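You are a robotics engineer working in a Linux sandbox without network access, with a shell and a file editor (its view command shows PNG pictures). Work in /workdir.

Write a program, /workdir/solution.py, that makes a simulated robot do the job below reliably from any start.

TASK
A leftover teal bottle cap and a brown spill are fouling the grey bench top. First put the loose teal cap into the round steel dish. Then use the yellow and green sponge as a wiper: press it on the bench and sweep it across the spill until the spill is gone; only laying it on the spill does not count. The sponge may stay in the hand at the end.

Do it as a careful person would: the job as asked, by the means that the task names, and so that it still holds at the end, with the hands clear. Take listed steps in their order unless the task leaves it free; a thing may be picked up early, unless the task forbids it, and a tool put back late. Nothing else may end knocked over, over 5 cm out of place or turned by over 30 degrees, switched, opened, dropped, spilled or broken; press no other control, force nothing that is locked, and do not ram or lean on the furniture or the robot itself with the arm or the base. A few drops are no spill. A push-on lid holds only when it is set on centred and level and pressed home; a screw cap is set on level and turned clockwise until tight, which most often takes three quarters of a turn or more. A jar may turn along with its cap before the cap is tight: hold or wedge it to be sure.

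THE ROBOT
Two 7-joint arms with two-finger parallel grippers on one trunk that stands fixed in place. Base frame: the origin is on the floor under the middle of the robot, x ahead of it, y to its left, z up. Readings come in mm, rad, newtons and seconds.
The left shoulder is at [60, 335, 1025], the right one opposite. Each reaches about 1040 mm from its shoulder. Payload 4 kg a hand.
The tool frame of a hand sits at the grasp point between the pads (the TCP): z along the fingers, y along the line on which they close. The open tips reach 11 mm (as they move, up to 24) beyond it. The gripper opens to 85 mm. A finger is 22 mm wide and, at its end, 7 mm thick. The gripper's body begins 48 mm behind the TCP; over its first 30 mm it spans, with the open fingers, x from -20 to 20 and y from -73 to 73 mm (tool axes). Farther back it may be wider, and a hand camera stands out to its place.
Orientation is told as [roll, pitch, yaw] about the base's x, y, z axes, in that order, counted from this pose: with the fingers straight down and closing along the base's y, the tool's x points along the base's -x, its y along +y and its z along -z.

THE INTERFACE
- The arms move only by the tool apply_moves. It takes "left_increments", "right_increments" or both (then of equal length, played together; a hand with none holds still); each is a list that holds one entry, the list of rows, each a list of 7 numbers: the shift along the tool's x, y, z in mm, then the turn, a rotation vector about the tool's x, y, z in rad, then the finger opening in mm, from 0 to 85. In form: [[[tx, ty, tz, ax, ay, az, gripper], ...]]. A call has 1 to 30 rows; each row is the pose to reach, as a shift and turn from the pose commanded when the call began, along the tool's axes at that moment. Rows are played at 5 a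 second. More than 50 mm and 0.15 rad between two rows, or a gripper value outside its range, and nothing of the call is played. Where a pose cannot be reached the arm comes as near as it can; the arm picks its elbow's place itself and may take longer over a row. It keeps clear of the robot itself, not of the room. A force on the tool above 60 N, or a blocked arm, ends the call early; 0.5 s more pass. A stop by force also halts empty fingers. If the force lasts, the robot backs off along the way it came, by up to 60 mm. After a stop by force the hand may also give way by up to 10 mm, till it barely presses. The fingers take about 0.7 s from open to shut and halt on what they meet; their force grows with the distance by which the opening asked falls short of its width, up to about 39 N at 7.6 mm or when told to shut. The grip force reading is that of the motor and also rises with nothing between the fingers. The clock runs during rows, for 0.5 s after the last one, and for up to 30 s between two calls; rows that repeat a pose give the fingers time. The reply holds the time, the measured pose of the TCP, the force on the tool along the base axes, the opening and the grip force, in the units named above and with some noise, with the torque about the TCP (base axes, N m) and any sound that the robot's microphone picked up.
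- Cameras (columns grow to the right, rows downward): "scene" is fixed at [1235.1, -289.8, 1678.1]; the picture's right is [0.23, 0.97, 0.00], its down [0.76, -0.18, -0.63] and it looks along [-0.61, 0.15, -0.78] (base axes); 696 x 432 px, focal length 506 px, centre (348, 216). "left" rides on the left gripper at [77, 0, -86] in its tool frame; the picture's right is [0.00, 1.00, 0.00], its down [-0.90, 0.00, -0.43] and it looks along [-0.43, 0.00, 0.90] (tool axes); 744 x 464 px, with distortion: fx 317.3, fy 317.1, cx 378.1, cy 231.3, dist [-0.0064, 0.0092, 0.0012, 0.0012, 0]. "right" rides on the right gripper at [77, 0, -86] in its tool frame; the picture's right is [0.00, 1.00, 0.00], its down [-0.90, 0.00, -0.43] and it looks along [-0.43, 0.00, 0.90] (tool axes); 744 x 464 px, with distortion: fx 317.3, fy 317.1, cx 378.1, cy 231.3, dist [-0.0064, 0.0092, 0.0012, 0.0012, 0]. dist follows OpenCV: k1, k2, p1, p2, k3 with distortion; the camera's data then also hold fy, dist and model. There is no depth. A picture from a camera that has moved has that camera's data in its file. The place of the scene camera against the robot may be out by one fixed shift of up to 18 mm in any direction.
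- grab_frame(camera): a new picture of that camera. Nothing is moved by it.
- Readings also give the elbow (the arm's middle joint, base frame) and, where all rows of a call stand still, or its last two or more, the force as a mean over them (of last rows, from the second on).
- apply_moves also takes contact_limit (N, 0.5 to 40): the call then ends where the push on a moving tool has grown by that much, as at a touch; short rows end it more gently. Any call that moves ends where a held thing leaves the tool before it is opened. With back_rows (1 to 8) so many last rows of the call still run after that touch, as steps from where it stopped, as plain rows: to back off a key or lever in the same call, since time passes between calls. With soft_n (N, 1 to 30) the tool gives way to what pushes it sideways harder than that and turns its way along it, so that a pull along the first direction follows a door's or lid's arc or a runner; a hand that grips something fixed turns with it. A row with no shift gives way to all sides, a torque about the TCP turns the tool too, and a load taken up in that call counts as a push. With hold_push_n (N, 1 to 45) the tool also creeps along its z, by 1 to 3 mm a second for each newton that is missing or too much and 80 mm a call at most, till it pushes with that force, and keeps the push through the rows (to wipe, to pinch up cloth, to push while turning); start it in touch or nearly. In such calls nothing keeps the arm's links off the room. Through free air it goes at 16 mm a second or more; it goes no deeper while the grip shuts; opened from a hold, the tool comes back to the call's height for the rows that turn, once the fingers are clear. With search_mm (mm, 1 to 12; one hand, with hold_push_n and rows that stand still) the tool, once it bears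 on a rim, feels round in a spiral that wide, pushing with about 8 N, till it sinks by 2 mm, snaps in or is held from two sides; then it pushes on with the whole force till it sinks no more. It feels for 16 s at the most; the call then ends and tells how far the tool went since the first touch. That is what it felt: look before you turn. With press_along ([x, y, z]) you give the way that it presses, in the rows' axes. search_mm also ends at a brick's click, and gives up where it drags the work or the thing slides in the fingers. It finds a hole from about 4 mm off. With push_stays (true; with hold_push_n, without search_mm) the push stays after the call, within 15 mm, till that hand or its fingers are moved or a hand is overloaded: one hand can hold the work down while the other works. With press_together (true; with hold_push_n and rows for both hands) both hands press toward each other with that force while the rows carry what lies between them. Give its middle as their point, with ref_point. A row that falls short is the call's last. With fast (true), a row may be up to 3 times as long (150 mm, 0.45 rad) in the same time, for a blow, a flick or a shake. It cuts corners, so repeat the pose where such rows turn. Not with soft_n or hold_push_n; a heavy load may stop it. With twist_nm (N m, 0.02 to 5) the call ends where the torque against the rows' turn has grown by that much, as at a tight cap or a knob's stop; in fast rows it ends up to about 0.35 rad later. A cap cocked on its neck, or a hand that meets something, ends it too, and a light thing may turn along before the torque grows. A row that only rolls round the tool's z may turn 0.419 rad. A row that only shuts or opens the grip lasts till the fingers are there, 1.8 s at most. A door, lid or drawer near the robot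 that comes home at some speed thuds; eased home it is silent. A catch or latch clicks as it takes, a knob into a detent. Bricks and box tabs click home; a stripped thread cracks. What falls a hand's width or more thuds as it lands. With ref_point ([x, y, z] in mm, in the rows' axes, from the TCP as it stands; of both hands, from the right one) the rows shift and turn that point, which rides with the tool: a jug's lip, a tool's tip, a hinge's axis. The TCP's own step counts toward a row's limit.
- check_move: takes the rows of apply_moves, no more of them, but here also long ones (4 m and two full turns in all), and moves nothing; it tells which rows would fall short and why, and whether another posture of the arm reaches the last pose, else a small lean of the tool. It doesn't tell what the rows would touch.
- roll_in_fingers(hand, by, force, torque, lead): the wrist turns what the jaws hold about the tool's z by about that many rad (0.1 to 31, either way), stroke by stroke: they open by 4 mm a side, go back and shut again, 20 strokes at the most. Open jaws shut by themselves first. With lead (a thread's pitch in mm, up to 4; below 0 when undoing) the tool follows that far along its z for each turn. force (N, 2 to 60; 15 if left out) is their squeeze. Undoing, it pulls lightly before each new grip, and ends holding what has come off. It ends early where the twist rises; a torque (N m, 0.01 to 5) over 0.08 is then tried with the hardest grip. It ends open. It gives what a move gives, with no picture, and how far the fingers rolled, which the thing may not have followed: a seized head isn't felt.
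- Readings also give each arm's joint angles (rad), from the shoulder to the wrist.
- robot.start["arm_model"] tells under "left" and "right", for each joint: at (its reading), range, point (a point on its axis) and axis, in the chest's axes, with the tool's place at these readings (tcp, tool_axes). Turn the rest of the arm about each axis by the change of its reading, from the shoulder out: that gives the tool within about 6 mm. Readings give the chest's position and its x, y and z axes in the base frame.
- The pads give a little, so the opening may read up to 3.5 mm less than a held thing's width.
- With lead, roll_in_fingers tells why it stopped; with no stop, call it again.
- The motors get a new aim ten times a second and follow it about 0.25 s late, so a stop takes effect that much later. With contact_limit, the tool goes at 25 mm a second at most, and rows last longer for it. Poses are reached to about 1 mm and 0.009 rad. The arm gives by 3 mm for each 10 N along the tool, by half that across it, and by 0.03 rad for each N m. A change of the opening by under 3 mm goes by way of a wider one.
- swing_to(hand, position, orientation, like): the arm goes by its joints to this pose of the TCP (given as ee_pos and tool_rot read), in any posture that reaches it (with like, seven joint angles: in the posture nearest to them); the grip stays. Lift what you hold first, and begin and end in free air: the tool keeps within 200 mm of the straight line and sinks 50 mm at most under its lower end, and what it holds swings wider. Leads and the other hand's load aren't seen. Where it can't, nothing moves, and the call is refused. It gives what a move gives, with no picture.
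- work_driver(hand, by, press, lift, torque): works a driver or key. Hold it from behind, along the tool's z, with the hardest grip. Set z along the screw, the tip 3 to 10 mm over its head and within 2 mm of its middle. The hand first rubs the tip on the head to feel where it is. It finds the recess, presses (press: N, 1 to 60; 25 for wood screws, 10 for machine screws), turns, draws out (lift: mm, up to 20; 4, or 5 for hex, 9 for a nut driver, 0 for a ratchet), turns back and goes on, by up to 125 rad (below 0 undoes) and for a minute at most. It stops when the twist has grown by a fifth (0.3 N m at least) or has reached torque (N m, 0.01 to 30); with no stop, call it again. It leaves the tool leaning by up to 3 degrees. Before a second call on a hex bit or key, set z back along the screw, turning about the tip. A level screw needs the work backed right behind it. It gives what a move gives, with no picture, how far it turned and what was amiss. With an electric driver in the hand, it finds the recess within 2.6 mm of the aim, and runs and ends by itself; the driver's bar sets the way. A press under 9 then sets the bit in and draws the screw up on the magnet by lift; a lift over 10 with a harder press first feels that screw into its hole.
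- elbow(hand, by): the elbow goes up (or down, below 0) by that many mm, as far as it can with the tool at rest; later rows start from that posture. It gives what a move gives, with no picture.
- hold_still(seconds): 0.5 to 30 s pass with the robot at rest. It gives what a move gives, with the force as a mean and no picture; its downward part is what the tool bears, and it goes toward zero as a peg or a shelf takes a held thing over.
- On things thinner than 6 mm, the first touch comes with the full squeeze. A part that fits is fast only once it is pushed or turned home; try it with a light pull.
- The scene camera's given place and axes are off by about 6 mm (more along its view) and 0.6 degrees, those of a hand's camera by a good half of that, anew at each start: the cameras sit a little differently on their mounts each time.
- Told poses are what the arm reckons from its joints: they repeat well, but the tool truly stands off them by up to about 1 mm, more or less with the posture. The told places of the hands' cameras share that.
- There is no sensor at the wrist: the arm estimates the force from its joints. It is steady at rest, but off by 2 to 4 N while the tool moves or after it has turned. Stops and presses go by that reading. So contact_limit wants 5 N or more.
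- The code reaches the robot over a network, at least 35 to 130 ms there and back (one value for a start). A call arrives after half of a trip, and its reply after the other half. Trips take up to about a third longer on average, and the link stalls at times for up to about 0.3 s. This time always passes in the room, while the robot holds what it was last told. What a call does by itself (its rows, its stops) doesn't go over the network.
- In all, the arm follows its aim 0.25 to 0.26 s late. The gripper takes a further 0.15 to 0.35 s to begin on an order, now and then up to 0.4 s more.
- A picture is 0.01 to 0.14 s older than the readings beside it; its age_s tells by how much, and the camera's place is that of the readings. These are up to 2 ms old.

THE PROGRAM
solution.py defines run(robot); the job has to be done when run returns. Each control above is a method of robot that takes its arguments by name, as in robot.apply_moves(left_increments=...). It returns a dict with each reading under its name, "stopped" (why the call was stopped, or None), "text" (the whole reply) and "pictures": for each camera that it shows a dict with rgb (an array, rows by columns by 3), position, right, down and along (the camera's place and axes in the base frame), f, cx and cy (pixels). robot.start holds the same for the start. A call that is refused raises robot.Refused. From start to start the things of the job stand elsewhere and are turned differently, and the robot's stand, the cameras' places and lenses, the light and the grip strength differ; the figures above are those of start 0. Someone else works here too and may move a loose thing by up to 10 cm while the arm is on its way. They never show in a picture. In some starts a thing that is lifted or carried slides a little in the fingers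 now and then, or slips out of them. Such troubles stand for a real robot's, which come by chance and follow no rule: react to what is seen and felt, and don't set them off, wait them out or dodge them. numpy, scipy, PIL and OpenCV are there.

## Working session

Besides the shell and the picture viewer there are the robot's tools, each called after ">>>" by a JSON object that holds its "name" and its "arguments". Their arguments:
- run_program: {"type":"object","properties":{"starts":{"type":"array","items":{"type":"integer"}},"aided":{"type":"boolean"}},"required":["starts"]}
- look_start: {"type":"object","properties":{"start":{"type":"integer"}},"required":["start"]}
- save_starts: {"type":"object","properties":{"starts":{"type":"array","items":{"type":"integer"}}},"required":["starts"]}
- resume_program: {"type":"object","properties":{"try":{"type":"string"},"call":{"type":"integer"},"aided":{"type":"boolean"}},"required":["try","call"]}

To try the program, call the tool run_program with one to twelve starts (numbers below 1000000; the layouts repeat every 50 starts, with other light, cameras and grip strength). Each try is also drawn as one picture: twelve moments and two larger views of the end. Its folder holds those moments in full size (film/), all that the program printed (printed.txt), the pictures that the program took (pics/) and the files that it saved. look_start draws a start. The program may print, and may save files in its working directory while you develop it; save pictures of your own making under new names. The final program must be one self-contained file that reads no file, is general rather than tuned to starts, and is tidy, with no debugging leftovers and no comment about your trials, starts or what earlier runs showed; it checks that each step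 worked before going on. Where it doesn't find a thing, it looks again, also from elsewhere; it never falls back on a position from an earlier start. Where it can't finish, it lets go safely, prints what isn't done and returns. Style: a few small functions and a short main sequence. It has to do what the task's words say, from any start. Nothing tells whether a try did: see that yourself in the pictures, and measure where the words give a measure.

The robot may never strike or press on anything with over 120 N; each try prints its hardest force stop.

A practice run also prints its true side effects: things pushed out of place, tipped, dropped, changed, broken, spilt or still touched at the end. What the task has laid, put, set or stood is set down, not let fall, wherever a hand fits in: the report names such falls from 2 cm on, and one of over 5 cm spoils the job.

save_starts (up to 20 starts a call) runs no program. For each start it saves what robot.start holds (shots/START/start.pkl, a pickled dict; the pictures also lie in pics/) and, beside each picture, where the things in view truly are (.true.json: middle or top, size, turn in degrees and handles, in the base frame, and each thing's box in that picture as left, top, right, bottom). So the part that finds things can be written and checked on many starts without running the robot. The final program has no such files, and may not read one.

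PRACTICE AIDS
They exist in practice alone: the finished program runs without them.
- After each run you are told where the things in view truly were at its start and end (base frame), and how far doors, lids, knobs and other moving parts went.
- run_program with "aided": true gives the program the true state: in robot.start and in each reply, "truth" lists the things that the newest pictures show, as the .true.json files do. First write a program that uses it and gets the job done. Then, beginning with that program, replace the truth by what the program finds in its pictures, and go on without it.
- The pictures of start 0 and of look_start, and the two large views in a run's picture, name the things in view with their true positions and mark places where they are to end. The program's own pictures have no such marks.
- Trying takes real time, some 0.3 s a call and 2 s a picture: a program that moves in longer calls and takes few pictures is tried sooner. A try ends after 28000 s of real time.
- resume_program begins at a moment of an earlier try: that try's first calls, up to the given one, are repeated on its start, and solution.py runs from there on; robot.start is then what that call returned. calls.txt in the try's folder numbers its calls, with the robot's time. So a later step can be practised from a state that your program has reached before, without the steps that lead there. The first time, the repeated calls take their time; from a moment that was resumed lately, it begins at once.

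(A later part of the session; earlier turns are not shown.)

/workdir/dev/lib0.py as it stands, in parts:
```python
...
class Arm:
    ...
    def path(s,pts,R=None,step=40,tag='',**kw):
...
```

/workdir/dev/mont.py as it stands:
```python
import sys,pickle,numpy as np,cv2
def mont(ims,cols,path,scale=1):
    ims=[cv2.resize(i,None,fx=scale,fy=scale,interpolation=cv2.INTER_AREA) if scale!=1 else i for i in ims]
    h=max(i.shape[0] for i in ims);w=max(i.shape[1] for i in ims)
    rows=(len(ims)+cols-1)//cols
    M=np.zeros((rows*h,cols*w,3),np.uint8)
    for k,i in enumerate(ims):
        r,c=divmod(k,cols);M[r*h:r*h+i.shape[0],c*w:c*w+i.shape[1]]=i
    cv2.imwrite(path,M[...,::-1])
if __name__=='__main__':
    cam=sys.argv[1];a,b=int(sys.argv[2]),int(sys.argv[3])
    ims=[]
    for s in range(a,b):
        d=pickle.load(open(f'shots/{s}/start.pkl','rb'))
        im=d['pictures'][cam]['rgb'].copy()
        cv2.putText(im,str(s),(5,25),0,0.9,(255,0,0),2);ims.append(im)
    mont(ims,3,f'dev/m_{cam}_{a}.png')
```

>>> {"name": "run_program", "arguments": {"starts": [25,35,10,20], "aided": true}}

```text
start 25: the program ran to its end; ended at 85 s after 44 calls; force stops 0; side effects: none; picture: runs/005_start25/film.png
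truly, at the start (base frame, mm): lid middle [860.0, 150.0, 872.0], turned -90.0 degrees; steel parts dish middle [757.0, -203.0, 881.0], turned 167.0 degrees; sponge middle [716.0, 211.0, 876.0]
truly, at the end (base frame, mm): lid middle [758.0, -203.0, 886.0], turned -110.0 degrees; steel parts dish middle [757.0, -203.0, 881.0], turned 167.0 degrees; sponge middle [745.0, 171.0, 933.0]; antistatic brush middle [1000.0, 230.0, 889.0], turned -10.0 degrees; route card middle [1000.0, 85.0, 860.0], turned -87.0 degrees; left bench drawer middle [762.0, 320.0, 693.0], slid to 0.0 (shut 0.0, open 220.0); middle bench drawer middle [762.0, -60.0, 693.0], slid to 0.0 (shut 0.0, open 220.0); bench scale tare button middle [954.0, -155.0, 879.0], slid to -0.0 (shut 0.0, open 2.0); bench scale middle [1040.0, -100.0, 869.0], turned -90.0 degrees
truly, parts that move: bench scale tare button slides from 0 (shut) to 2 (open) mm: -0 at the start, -0 to -0 on the way, -0 at the end; middle bench drawer slides from 0 (shut) to 220 (open) mm: 0 at the start, 0 to 0 on the way, 0 at the end; left bench drawer slides from 0 (shut) to 220 (open) mm: 0 at the start, 0 to 0 on the way, 0 at the end; tester power switch turns from 0 (shut) to 90 (open) degrees: 0 at the start, 0 to 0 on the way, 0 at the end; green test button slides from 0 (shut) to 4 (open) mm: -0 at the start, -0 to -0 on the way, -0 at the end; tester lid turns from 0 (shut) to 100 (open) degrees: 0 at the start, 0 to 0 on the way, 0 at the end
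] 
#23 pic scene
    find_spill ([808.6, 43.5], 90, 60)
#24 pic scene
    find_sponge ([720.5, 208.9], 35, 76)
#25 t49.9 l [674.4, 210.5, 955.8] az35 tilt30 F[-3.2, -1.1, 1.0] w85.2 f0.1 q[0.4, 0.6, 0.1, 1.4, 0.5, 0.9, -1.3] 
#26 pic left
    find_sponge ([711.5, 215.6], 35, 70)
#27 t51.1 l [666.3, 220.0, 955.9] az35 tilt30 F[-2.5, -1.0, 0.8] w85.2 f0.1 q[0.4, 0.6, 0.1, 1.4, 0.5, 0.9, -1.3] 
#28 pic left
    find_sponge ([712.4, 215.5], 35, 70)
#29 t53.3 l [706.5, 211.2, 920.4] az35 tilt30 F[-2.0, 0.2, -0.2] w81.2 f0.1 q[0.4, 0.7, 0.1, 1.3, 0.5, 0.9, -1.3] 
#30 t56.3 l [706.9, 209.9, 876.4] az35 tilt30 F[0.2, 0.2, 1.8] w81.6 f0.2 q[0.4, 0.8, 0.1, 1.4, 0.5, 0.8, -1.3] ['cont'] TOUCH
#31 t57.1 l [706.0, 211.5, 889.7] az35 tilt30 F[-0.7, -0.1, 0.7] w81.2 f0.0 q[0.4, 0.8, 0.1, 1.4, 0.5, 0.8, -1.3] 
#32 t59.9 l [706.5, 210.4, 893.3] az35 tilt30 F[-2.1, -1.4, 5.7] w41.6 f8.1 q[0.4, 0.8, 0.1, 1.4, 0.5, 0.8, -1.3]  TRUE spong [716.0, 217.0, 876.0] 
#33 t61.3 l [706.0, 210.3, 952.7] az35 tilt30 F[-0.1, -0.7, 1.3] w40.8 f6.4 q[0.4, 0.7, 0.1, 1.3, 0.5, 0.9, -1.2]  TRUE spong [716.0, 217.0, 930.0] 
#34 t63.7 l [805.0, 179.1, 955.7] az-21 tilt30 F[-1.3, -0.4, 0.1] w40.8 f6.0 q[-0.1, 0.9, -0.5, 1.0, 0.4, 0.8, -0.0]  TRUE spong [816.0, 174.0, 933.0] 
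#35 pic left TRUE spong [816.0, 174.0, 932.0] 
#36 t65.2 l [809.5, 145.4, 955.9] az-21 tilt30 F[0.6, -1.0, 0.2] w40.8 f5.6 q[0.0, 0.9, -0.5, 1.0, 0.4, 0.8, -0.1]  TRUE spong [820.0, 141.0, 934.0] 
#37 t68.9 l [809.5, 144.1, 895.4] az-21 tilt30 F[-0.9, 0.3, 2.3] w41.2 f7.5 q[0.0, 0.9, -0.4, 1.1, 0.4, 0.7, -0.1] ['cont'] TOUCH TRUE spong [820.0, 140.0, 877.0] 
#38 t74.5 l [808.7, 138.8, 888.5] az-22 tilt30 F[-3.9, -4.0, 7.8] w42.0 f8.9 q[0.0, 1.0, -0.4, 1.1, 0.4, 0.7, -0.1] ['hold'] TRUE spong [819.0, 132.0, 876.0] 
#39 t80.2 l [839.7, 132.3, 887.3] az-22 tilt30 F[-3.1, -4.2, 9.1] w42.0 f9.0 q[0.1, 1.0, -0.4, 0.9, 0.4, 0.7, -0.0] ['hold'] TRUE spong [850.0, 126.0, 875.0] 
#40 t81.8 l [840.1, 137.3, 947.0] az-21 tilt30 F[0.2, 0.0, 0.2] w40.8 f6.8 q[0.1, 1.0, -0.4, 0.8, 0.4, 0.9, 0.0]  TRUE spong [851.0, 133.0, 925.0] 
#41 t83.0 l [805.0, 178.9, 956.5] az-21 tilt30 F[0.5, 0.1, -0.5] w40.8 f6.4 q[-0.0, 0.9, -0.4, 1.0, 0.3, 0.8, 0.0]  TRUE spong [816.0, 174.0, 934.0] 
#42 pic left
#43 t84.7 l [733.3, 175.1, 956.4] az-21 tilt30 F[-0.4, -0.8, -0.5] w40.8 f6.4 q[-0.1, 0.7, -0.4, 1.4, 0.3, 0.6, -0.1]  TRUE spong [744.0, 171.0, 934.0] 
#44 pic left TRUE spong [745.0, 170.0, 934.0] 
Done: the cap lies in the dish and the spill is gone.

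start 35: the program ran to its end; ended at 91 s after 46 calls; force stops 0; side effects: none; picture: runs/005_start35/film.png
truly, at the start (base frame, mm): lid middle [810.0, 150.0, 872.0], turned -90.0 degrees; steel parts dish middle [727.0, -364.0, 881.0], turned 32.0 degrees; sponge middle [836.0, 323.0, 876.0]
truly, at the end (base frame, mm): lid middle [725.0, -367.0, 886.0], turned -127.0 degrees; steel parts dish middle [727.0, -364.0, 881.0], turned 32.0 degrees; sponge middle [680.0, 174.0, 926.0]; antistatic brush middle [950.0, 230.0, 889.0], turned -10.0 degrees; left bench drawer middle [712.0, 320.0, 693.0], slid to 0.0 (shut 0.0, open 220.0); route card middle [950.0, 85.0, 860.0], turned -87.0 degrees; middle bench drawer middle [712.0, -60.0, 693.0], slid to 0.0 (shut 0.0, open 220.0); bench scale tare button middle [904.0, -155.0, 879.0], slid to -0.0 (shut 0.0, open 2.0); bench scale middle [990.0, -100.0, 869.0], turned -90.0 degrees
truly, parts that move: middle bench drawer slides from 0 (shut) to 220 (open) mm: 0 at the start, 0 to 0 on the way, 0 at the end; bench scale tare button slides from 0 (shut) to 2 (open) mm: -0 at the start, -0 to -0 on the way, -0 at the end; left bench drawer slides from 0 (shut) to 220 (open) mm: 0 at the start, 0 to 0 on the way, 0 at the end; tester power switch turns from 0 (shut) to 90 (open) degrees: 0 at the start, 0 to 0 on the way, 0 at the end; green test button slides from 0 (shut) to 4 (open) mm: -0 at the start, -0 to -0 on the way, -0 at the end; sprung test probes slides from 0 (shut) to 5 (open) mm: -0 at the start, -0 to -0 on the way, -0 at the end; tester lid turns from 0 (shut) to 100 (open) degrees: 0 at the start, 0 to 0 on the way, 0 at the end
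 
#25 pic scene
    find_spill ([737.5, 50.5], 90, 60)
#26 pic scene
    find_sponge ([825.3, 325.4], 87, 67)
#27 t55.6 l [775.1, 319.4, 956.0] az96 tilt34 F[-8.9, 4.7, 5.0] w85.2 f0.1 q[0.4, 1.0, 0.4, 0.8, 0.3, 1.2, -1.9] 
#28 pic left
    find_sponge ([843.5, 319.8], 88, 86)
#29 t57.0 l [789.3, 313.4, 955.9] az99 tilt35 F[-8.6, 3.5, 4.6] w85.2 f0.0 q[0.4, 1.0, 0.4, 0.8, 0.3, 1.2, -1.9] 
#30 pic left
    find_sponge ([842.0, 320.8], 88, 83)
#31 t58.7 l [837.1, 312.4, 920.0] az99 tilt36 F[-8.7, 4.0, 3.9] w85.2 f0.3 q[0.3, 1.2, 0.4, 0.5, 0.3, 1.3, -1.9] 
#32 t61.1 l [837.7, 312.5, 890.3] az99 tilt36 F[-1.2, -0.8, 1.5] w85.2 f0.6 q[0.3, 1.2, 0.4, 0.5, 0.3, 1.2, -1.9] ['cont'] TOUCH
#33 t62.0 l [837.3, 312.3, 893.8] az99 tilt36 F[-0.8, -0.7, -0.9] w85.2 f0.0 q[0.3, 1.2, 0.4, 0.5, 0.3, 1.2, -1.9] 
#34 t64.4 l [837.1, 311.9, 895.5] az99 tilt36 F[-1.0, -0.9, 1.9] w39.9 f5.8 q[0.3, 1.2, 0.4, 0.5, 0.3, 1.2, -1.9]  TRUE spong [847.0, 327.0, 876.0] 
#35 t65.9 l [838.0, 312.6, 954.3] az99 tilt36 F[0.4, -1.3, 0.5] w39.6 f4.3 q[0.3, 1.2, 0.4, 0.4, 0.2, 1.4, -1.8]  TRUE spong [851.0, 328.0, 929.0] 
#36 t70.0 l [736.8, 186.7, 957.6] az-23 tilt30 F[-2.6, -0.6, 1.1] w39.6 f3.7 q[-0.1, 0.7, -0.5, 1.3, 0.4, 0.7, -0.0]  TRUE spong [750.0, 177.0, 929.0] 
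#37 pic left TRUE spong [749.0, 177.0, 928.0] 
#38 t71.7 l [759.1, 132.3, 954.7] az-22 tilt30 F[-2.9, 0.5, 0.4] w39.6 f3.7 q[0.0, 0.8, -0.5, 1.2, 0.4, 0.7, -0.1]  TRUE spong [772.0, 123.0, 926.0] 
#39 t75.1 l [760.3, 131.6, 903.9] az-23 tilt30 F[0.7, 0.1, 3.7] w39.6 f5.3 q[0.0, 0.8, -0.5, 1.3, 0.5, 0.6, -0.2] ['cont'] TOUCH TRUE spong [774.0, 122.0, 882.0] 
#40 t80.7 l [757.5, 125.9, 895.1] az-23 tilt30 F[-1.8, -5.7, 8.3] w39.9 f6.5 q[0.0, 0.8, -0.4, 1.3, 0.4, 0.6, -0.1] ['hold'] TRUE spong [769.0, 113.0, 877.0] 
#41 t86.3 l [793.8, 118.7, 896.0] az-23 tilt30 F[-1.7, -4.5, 8.5] w39.9 f7.1 q[0.1, 0.9, -0.4, 1.1, 0.4, 0.7, -0.1] ['hold'] TRUE spong [806.0, 107.0, 877.0] 
#42 t87.8 l [793.8, 122.3, 949.7] az-23 tilt29 F[0.1, -0.6, -0.3] w39.3 f3.3 q[0.1, 0.9, -0.4, 1.0, 0.4, 0.8, -0.1]  TRUE spong [808.0, 113.0, 920.0] 
#43 t89.2 l [737.1, 186.8, 955.7] az-23 tilt30 F[1.3, -1.1, 0.1] w39.3 f3.5 q[-0.1, 0.7, -0.5, 1.3, 0.3, 0.6, -0.0]  TRUE spong [751.0, 177.0, 926.0] 
#44 pic left
#45 t90.9 l [666.8, 183.6, 955.8] az-23 tilt30 F[-0.4, -0.4, 0.6] w39.3 f3.8 q[-0.1, 0.6, -0.5, 1.6, 0.3, 0.5, -0.1]  TRUE spong [681.0, 174.0, 926.0] 
#46 pic left TRUE spong [680.0, 174.0, 926.0] 
Done: the cap lies in the dish and the spill is gone.

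start 10: the program ran to its end; ended at 81 s after 46 calls; force stops 0; side effects: none; picture: runs/005_start10/film.png
truly, at the start (base frame, mm): lid middle [760.0, 150.0, 872.0], turned -90.0 degrees; steel parts dish middle [765.0, -295.0, 881.0], turned -20.0 degrees; sponge middle [897.0, 309.0, 876.0]
truly, at the end (base frame, mm): lid middle [765.0, -298.0, 886.0], turned -122.0 degrees; steel parts dish middle [765.0, -295.0, 881.0], turned -20.0 degrees; sponge middle [627.0, 182.0, 935.0]; antistatic brush middle [900.0, 230.0, 889.0], turned -10.0 degrees; left bench drawer middle [662.0, 320.0, 693.0], slid to 0.0 (shut 0.0, open 220.0); route card middle [900.0, 85.0, 860.0], turned -87.0 degrees; middle bench drawer middle [662.0, -60.0, 693.0], slid to 0.0 (shut 0.0, open 220.0); bench scale tare button middle [854.0, -155.0, 879.0], slid to -0.0 (shut 0.0, open 2.0); cross screwdriver middle [870.0, 520.0, 875.0], turned -80.0 degrees; bench scale middle [940.0, -100.0, 869.0], turned -90.0 degrees
truly, parts that move: left bench drawer slides from 0 (shut) to 220 (open) mm: 0 at the start, 0 to 0 on the way, 0 at the end; middle bench drawer slides from 0 (shut) to 220 (open) mm: 0 at the start, 0 to 0 on the way, 0 at the end; bench scale tare button slides from 0 (shut) to 2 (open) mm: -0 at the start, -0 to -0 on the way, -0 at the end; tester power switch turns from 0 (shut) to 90 (open) degrees: 0 at the start, 0 to 0 on the way, 0 at the end; green test button slides from 0 (shut) to 4 (open) mm: -0 at the start, -0 to -0 on the way, -0 at the end; tester lid turns from 0 (shut) to 100 (open) degrees: 0 at the start, 0 to 0 on the way, 0 at the end
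, -0.1, 0.7, 0.1] 
#25 pic scene
    find_spill ([685.1, 52.1], 90, 62)
#26 pic scene
    find_sponge ([884.2, 311.9], 167, 90)
#27 t49.5 l [837.2, 314.3, 956.0] az-13 tilt30 F[3.6, 1.1, 1.0] w85.3 f0.2 q[-0.1, 0.9, -0.0, 0.9, -0.1, 0.8, 0.3] 
#28 pic left
    find_sponge ([899.4, 311.5], 167, 69)
#29 t50.5 l [851.8, 314.2, 955.8] az-13 tilt30 F[2.8, -0.6, -2.4] w85.3 f0.0 q[-0.0, 0.9, -0.0, 0.8, -0.1, 0.9, 0.3] 
#30 pic left
    find_sponge ([898.5, 311.4], 167, 69)
#31 t51.9 l [891.5, 313.3, 921.0] az-14 tilt30 F[4.6, 1.1, -0.1] w80.3 f0.2 q[-0.0, 1.1, -0.0, 0.6, -0.1, 0.9, 0.3] 
#32 t55.0 l [892.1, 313.4, 876.9] az-13 tilt30 F[-1.8, -0.6, 0.1] w80.3 f0.1 q[-0.0, 1.1, -0.0, 0.7, -0.1, 0.8, 0.3] ['cont'] TOUCH
#33 t55.7 l [890.1, 312.7, 888.7] az-13 tilt30 F[-1.3, -1.8, -1.4] w80.3 f0.1 q[-0.0, 1.1, -0.0, 0.7, -0.1, 0.9, 0.3] 
#34 t57.5 l [891.3, 313.4, 894.0] az-13 tilt30 F[-0.2, -0.1, 1.8] w41.0 f7.3 q[-0.0, 1.1, -0.0, 0.7, -0.1, 0.9, 0.3]  TRUE spong [901.0, 311.0, 876.0] 
#35 t58.8 l [891.6, 313.8, 952.5] az-13 tilt30 F[0.8, 1.9, -1.2] w40.7 f6.3 q[-0.0, 1.1, -0.0, 0.6, -0.1, 1.0, 0.3]  TRUE spong [902.0, 311.0, 931.0] 
#36 t60.9 l [688.2, 186.3, 957.2] az-24 tilt30 F[0.6, 0.3, -0.5] w40.7 f6.5 q[0.1, 0.6, -0.1, 1.5, -0.1, 0.6, 0.3]  TRUE spong [697.0, 182.0, 936.0] 
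#37 pic left
#38 t62.5 l [713.3, 140.0, 955.4] az-24 tilt30 F[-3.1, -0.8, -1.5] w40.7 f6.4 q[0.2, 0.6, -0.1, 1.4, -0.1, 0.6, 0.2]  TRUE spong [723.0, 135.0, 934.0] 
#39 t66.1 l [714.2, 139.6, 894.5] az-24 tilt30 F[4.8, 1.0, 2.9] w41.0 f7.4 q[0.2, 0.7, -0.1, 1.5, -0.1, 0.4, 0.3] ['cont'] TOUCH TRUE spong [723.0, 135.0, 877.0] 
#40 t71.7 l [711.0, 134.9, 889.4] az-25 tilt30 F[-0.1, -1.5, 8.2] w41.8 f8.4 q[0.2, 0.7, -0.1, 1.5, -0.1, 0.4, 0.2] ['hold'] TRUE spong [720.0, 128.0, 876.0] 
#41 t77.2 l [744.1, 125.6, 889.0] az-24 tilt30 F[0.8, -2.0, 8.4] w41.8 f9.1 q[0.2, 0.8, -0.1, 1.4, -0.1, 0.5, 0.2] ['hold'] TRUE spong [753.0, 120.0, 876.0] 
#42 t78.6 l [744.3, 130.2, 950.6] az-24 tilt29 F[2.4, 1.7, 1.3] w40.7 f6.4 q[0.2, 0.7, -0.1, 1.3, -0.0, 0.7, 0.2]  TRUE spong [754.0, 126.0, 930.0] 
#43 t79.8 l [688.7, 188.0, 955.6] az-24 tilt30 F[2.4, 1.7, -0.4] w40.7 f5.6 q[0.1, 0.6, -0.2, 1.5, -0.1, 0.5, 0.3]  TRUE spong [698.0, 183.0, 934.0] 
#44 pic left
#45 t81.4 l [616.8, 186.6, 956.2] az-24 tilt30 F[2.2, 2.9, 3.1] w40.7 f6.2 q[0.1, 0.4, -0.2, 1.8, -0.1, 0.4, 0.3]  TRUE spong [626.0, 182.0, 935.0] 
#46 pic left TRUE spong [627.0, 182.0, 935.0] 
Done: the cap lies in the dish and the spill is gone.

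start 20: the program ran to its end; ended at 84 s after 46 calls; force stops 0; side effects: none; picture: runs/005_start20/film.png
truly, at the start (base frame, mm): lid middle [760.0, 150.0, 872.0], turned -90.0 degrees; steel parts dish middle [671.0, -104.0, 881.0], turned 4.0 degrees; sponge middle [681.0, 397.0, 876.0]
truly, at the end (base frame, mm): lid middle [676.0, -106.0, 886.0], turned -105.0 degrees; steel parts dish middle [671.0, -104.0, 881.0], turned 4.0 degrees; sponge middle [623.0, 196.0, 935.0]; left bench drawer middle [662.0, 320.0, 693.0], slid to 0.0 (shut 0.0, open 220.0); antistatic brush middle [900.0, 230.0, 889.0], turned -10.0 degrees; route card middle [900.0, 85.0, 860.0], turned -87.0 degrees; middle bench drawer middle [662.0, -60.0, 693.0], slid to 0.0 (shut 0.0, open 220.0); cross screwdriver middle [870.0, 520.0, 875.0], turned -80.0 degrees; bench scale tare button middle [854.0, -155.0, 879.0], slid to -0.0 (shut 0.0, open 2.0)
truly, parts that move: left bench drawer slides from 0 (shut) to 220 (open) mm: 0 at the start, 0 to 0 on the way, 0 at the end; middle bench drawer slides from 0 (shut) to 220 (open) mm: 0 at the start, 0 to 0 on the way, 0 at the end; bench scale tare button slides from 0 (shut) to 2 (open) mm: -0 at the start, -0 to -0 on the way, -0 at the end
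.1, 2.0, -0.1, 0.7, 0.1] 
#25 pic scene
    find_spill ([684.4, 63.5], 90, 63)
#26 pic scene
    find_sponge ([661.5, 420.7], 52, 91)
#27 t49.6 l [617.5, 410.0, 956.0] az52 tilt30 F[-6.0, -4.2, -6.0] w85.3 f0.0 q[0.2, 0.5, 0.2, 1.7, 0.5, 0.8, -1.3] 
#28 pic left
    find_sponge ([684.4, 396.8], 52, 74)
#29 t50.6 l [639.8, 386.2, 956.4] az52 tilt30 F[-5.7, -3.5, -6.7] w85.3 f0.0 q[0.3, 0.5, 0.2, 1.6, 0.5, 0.8, -1.3] 
#30 pic left
    find_sponge ([683.7, 395.3], 52, 69)
#31 t52.5 l [678.7, 389.8, 919.7] az52 tilt30 F[-5.1, -4.1, -7.3] w80.4 f0.0 q[0.2, 0.7, 0.2, 1.5, 0.5, 0.8, -1.3] 
#32 t55.4 l [679.4, 389.2, 876.5] az53 tilt30 F[-0.5, -1.1, 1.9] w80.4 f0.3 q[0.3, 0.7, 0.2, 1.5, 0.5, 0.7, -1.4] ['cont'] TOUCH
#33 t56.2 l [679.9, 389.0, 890.1] az53 tilt30 F[-0.6, -0.2, 0.3] w80.4 f0.0 q[0.2, 0.7, 0.2, 1.5, 0.5, 0.7, -1.3] 
#34 t58.2 l [680.0, 388.7, 893.1] az53 tilt30 F[-1.2, -0.5, 3.3] w40.7 f7.3 q[0.2, 0.7, 0.2, 1.5, 0.5, 0.7, -1.3]  TRUE spong [685.0, 397.0, 876.0] 
#35 t59.6 l [679.0, 389.2, 953.0] az53 tilt30 F[-1.7, -0.4, -0.1] w40.3 f6.3 q[0.2, 0.6, 0.2, 1.4, 0.4, 0.9, -1.3]  TRUE spong [684.0, 398.0, 932.0] 
#36 t62.6 l [686.5, 199.2, 956.5] az-24 tilt30 F[-0.6, 0.4, -0.2] w40.3 f6.1 q[-0.2, 0.6, -0.5, 1.5, 0.4, 0.6, -0.0]  TRUE spong [695.0, 197.0, 935.0] 
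#37 pic left
#38 t64.2 l [712.1, 134.3, 955.6] az-24 tilt30 F[-1.0, 0.1, -1.1] w40.3 f6.4 q[-0.0, 0.7, -0.5, 1.4, 0.4, 0.6, -0.1]  TRUE spong [721.0, 132.0, 934.0] 
#39 t68.0 l [712.1, 134.0, 893.9] az-23 tilt31 F[-1.0, -0.3, 3.9] w40.7 f8.0 q[0.0, 0.7, -0.4, 1.5, 0.4, 0.4, -0.2] ['cont'] TOUCH TRUE spong [721.0, 132.0, 876.0] 
#40 t73.6 l [710.4, 129.9, 889.0] az-24 tilt30 F[-2.0, -3.0, 7.2] w40.7 f8.3 q[0.0, 0.8, -0.4, 1.5, 0.4, 0.5, -0.2] ['hold'] TRUE spong [719.0, 126.0, 876.0] 
#41 t79.2 l [743.1, 120.9, 887.8] az-24 tilt30 F[-1.4, -3.8, 9.0] w40.7 f8.8 q[0.1, 0.8, -0.4, 1.3, 0.4, 0.5, -0.1] ['hold'] TRUE spong [751.0, 117.0, 876.0] 
#42 t80.6 l [743.7, 125.1, 949.3] az-23 tilt30 F[0.0, 0.7, -1.1] w40.3 f6.6 q[0.0, 0.8, -0.4, 1.3, 0.4, 0.7, -0.1]  TRUE spong [752.0, 123.0, 928.0] 
#43 t82.5 l [686.0, 197.9, 955.5] az-23 tilt30 F[-0.7, -0.4, 0.5] w40.3 f6.8 q[-0.2, 0.6, -0.5, 1.5, 0.3, 0.6, 0.0]  TRUE spong [695.0, 196.0, 934.0] 
#44 pic left
#45 t84.2 l [614.3, 199.2, 956.1] az-23 tilt30 F[-0.5, -0.7, 0.2] w40.3 f6.6 q[-0.2, 0.5, -0.5, 1.8, 0.3, 0.4, -0.0]  TRUE spong [623.0, 197.0, 935.0] 
#46 pic left TRUE spong [623.0, 196.0, 935.0] 
Done: the cap lies in the dish and the spill is gone.
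```

```bash
cd /workdir; head -32 runs/005_start25/printed.txt | cut -c1-190; grep -h find_dish runs/005_start{35,10,20}/printed.txt | tr -d '\n'; python3 - <<'E'
import sys,glob,cv2
sys.path.insert(0,'dev')
from mont import mont
ims=[]
for s in (25,35,10,20):
    fs=sorted(glob.glob(f'runs/005_start{s}/pics/*left.png'));r=sorted(glob.glob(f'runs/005_start{s}/pics/*right.png'))
    for f in [r[-1]]+fs[-4:-1]:
        im=cv2.imread(f)[...,::-1].copy();cv2.putText(im,f'{s} '+f.split('/')[-1],(5,25),0,0.9,(255,0,0),2);ims.append(im)
mont(ims,4,'dev/t.png',.55)
E
```

```text
#1 t8.2 l [462.9, 335.5, 1077.8] az0 tilt30 F[-1.4, -0.1, 0.5] w85.2 f0.0 q[-0.1, -0.1, -0.1, 2.0, -0.0, 0.7, 0.1]  TRUE lid [860.0, 150.0, 872.0] 0 TRUE steel [757.0, -203.0, 881.0] 0 TRUE 
#2 t16.1 r [462.6, -335.0, 1077.6] az0 tilt30 F[1.4, -2.9, 2.5] w85.2 f0.0 q[-0.0, -0.1, -0.0, 2.0, -0.0, 0.7, 0.0] 
#3 pic scene
    find_dish ([765.0, -216.5], 0, 0)
#4 pic scene
    find_cap ([868.3, 146.7], 0, 0)
#5 t21.3 r [815.3, 116.4, 956.8] az31 tilt45 F[3.5, -2.9, 2.9] w85.2 f0.0 q[0.4, 1.0, -0.3, 0.8, 0.4, 0.6, -0.2] 
#6 pic right
    find_cap ([863.0, 152.4], 0, 0)
#7 t22.9 r [852.4, 145.8, 921.4] az31 tilt45 F[2.2, -2.9, 1.8] w64.4 f0.1 q[0.5, 1.2, -0.3, 0.5, 0.4, 0.7, -0.1] 
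#8 t25.8 r [853.0, 145.6, 880.5] az31 tilt45 F[0.7, -1.0, 1.5] w64.4 f0.2 q[0.5, 1.3, -0.3, 0.5, 0.4, 0.6, -0.1] ['cont'] TOUCH
#9 t26.6 r [852.0, 144.6, 887.7] az31 tilt45 F[1.0, -1.0, 0.4] w64.4 f0.1 q[0.5, 1.2, -0.3, 0.5, 0.4, 0.6, -0.1] 
#10 t28.4 r [852.5, 145.4, 888.7] az31 tilt45 F[2.1, -1.2, 1.2] w39.2 f20.8 q[0.5, 1.2, -0.3, 0.5, 0.4, 0.6, -0.1] 
#11 t29.6 r [851.8, 145.5, 943.0] az31 tilt45 F[0.7, 0.4, -0.4] w39.2 f20.4 q[0.5, 1.2, -0.3, 0.4, 0.3, 0.7, -0.1]  TRUE lid [859.0, 150.0, 927.0] 0
#12 t32.7 r [713.6, -225.5, 943.0] az9 tilt45 F[1.4, -1.2, -0.8] w39.2 f20.4 q[0.1, 0.6, -0.0, 1.8, 0.3, -0.0, -0.3]  TRUE lid [722.0, -224.0, 927.0] 0
#13 pic right TRUE lid [723.0, -224.0, 927.0] 0
    find_dish ([762.0, -200.0], 0, 0)
#14 t34.3 r [711.2, -211.1, 943.7] az11 tilt45 F[1.1, -0.9, 0.2] w39.2 f20.7 q[0.2, 0.6, -0.0, 1.8, 0.3, 0.0, -0.3]  TRUE lid [720.0, -210.0, 927.0] 0
#15 pic right TRUE lid [719.0, -209.0, 927.0] 0
    find_dish ([762.0, -203.0], 0, 0)
#16 t35.9 r [748.6, -205.0, 943.5] az11 tilt45 F[2.0, -0.6, 1.3] w39.2 f20.6 q[0.1, 0.6, -0.1, 1.7, 0.3, 0.1, -0.3]  TRUE lid [757.0, -203.0, 927.0] 0
#17 t38.9 r [749.7, -205.2, 902.4] az11 tilt45 F[-1.1, 0.1, 0.9] w39.2 f20.3 q[0.2, 0.7, 0.0, 1.7, 0.3, -0.0, -0.3] ['cont'] TOUCH TRUE lid [758.0, -203.0, 886.0] 0
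#18 t40.5 r [749.7, -205.3, 902.4] az11 tilt45 F[-0.9, -0.1, -0.1] w62.8 f0.1 q[0.2, 0.7, 0.0, 1.7, 0.3, -0.0, -0.3] 
#19 t41.7 r [748.8, -205.0, 955.7] az11 tilt45 F[0.0, -0.1, -1.3] w62.4 f0.1 q[0.1, 0.6, -0.1, 1.7, 0.3, 0.1, -0.3] 
#20 t43.0 r [715.7, -211.0, 955.9] az11 tilt30 F[-1.7, 1.2, 0.1] w62.4 f0.1 q[0.0, 0.6, -0.2, 1.5, 0.3, 0.6, -0.2] 
#21 pic right
    find_cap ([763.9, -201.2], 0, 0)
    find_dish ([762.0, -201.5], 0, 0)
#22 t46.5 r [461.9, -335.8, 1078.3] az-0 tilt30 F[-1.0, 1.6, -0.5] w62.4 f0.0 q[-0.3, -0.1, -0.2, 2.0, -0.1, 0.7, 0.1] 
#23 pic scene
    find_spill ([808.6, 43.5], 90, 60)
#24 pic scene
    find_dish ([711.0, -351.5], 0, 0)    find_dish ([736.5, -366.5], 0, 0)    find_dish ([729.0, -368.0], 0, 0)    find_dish ([729.0, -365.0], 0, 0)    find_dish ([745.5, -294.5], 0, 0)    find_dish ([765.0, -299.0], 0, 0)    find_dish ([765.0, -297.5], 0, 0)    find_dish ([765.0, -297.5], 0, 0)    find_dish ([652.5, -93.5], 0, 0)    find_dish ([679.5, -108.5], 0, 0)    find_dish ([678.0, -105.5], 0, 0)    find_dish ([673.5, -110.0], 0, 0)
```

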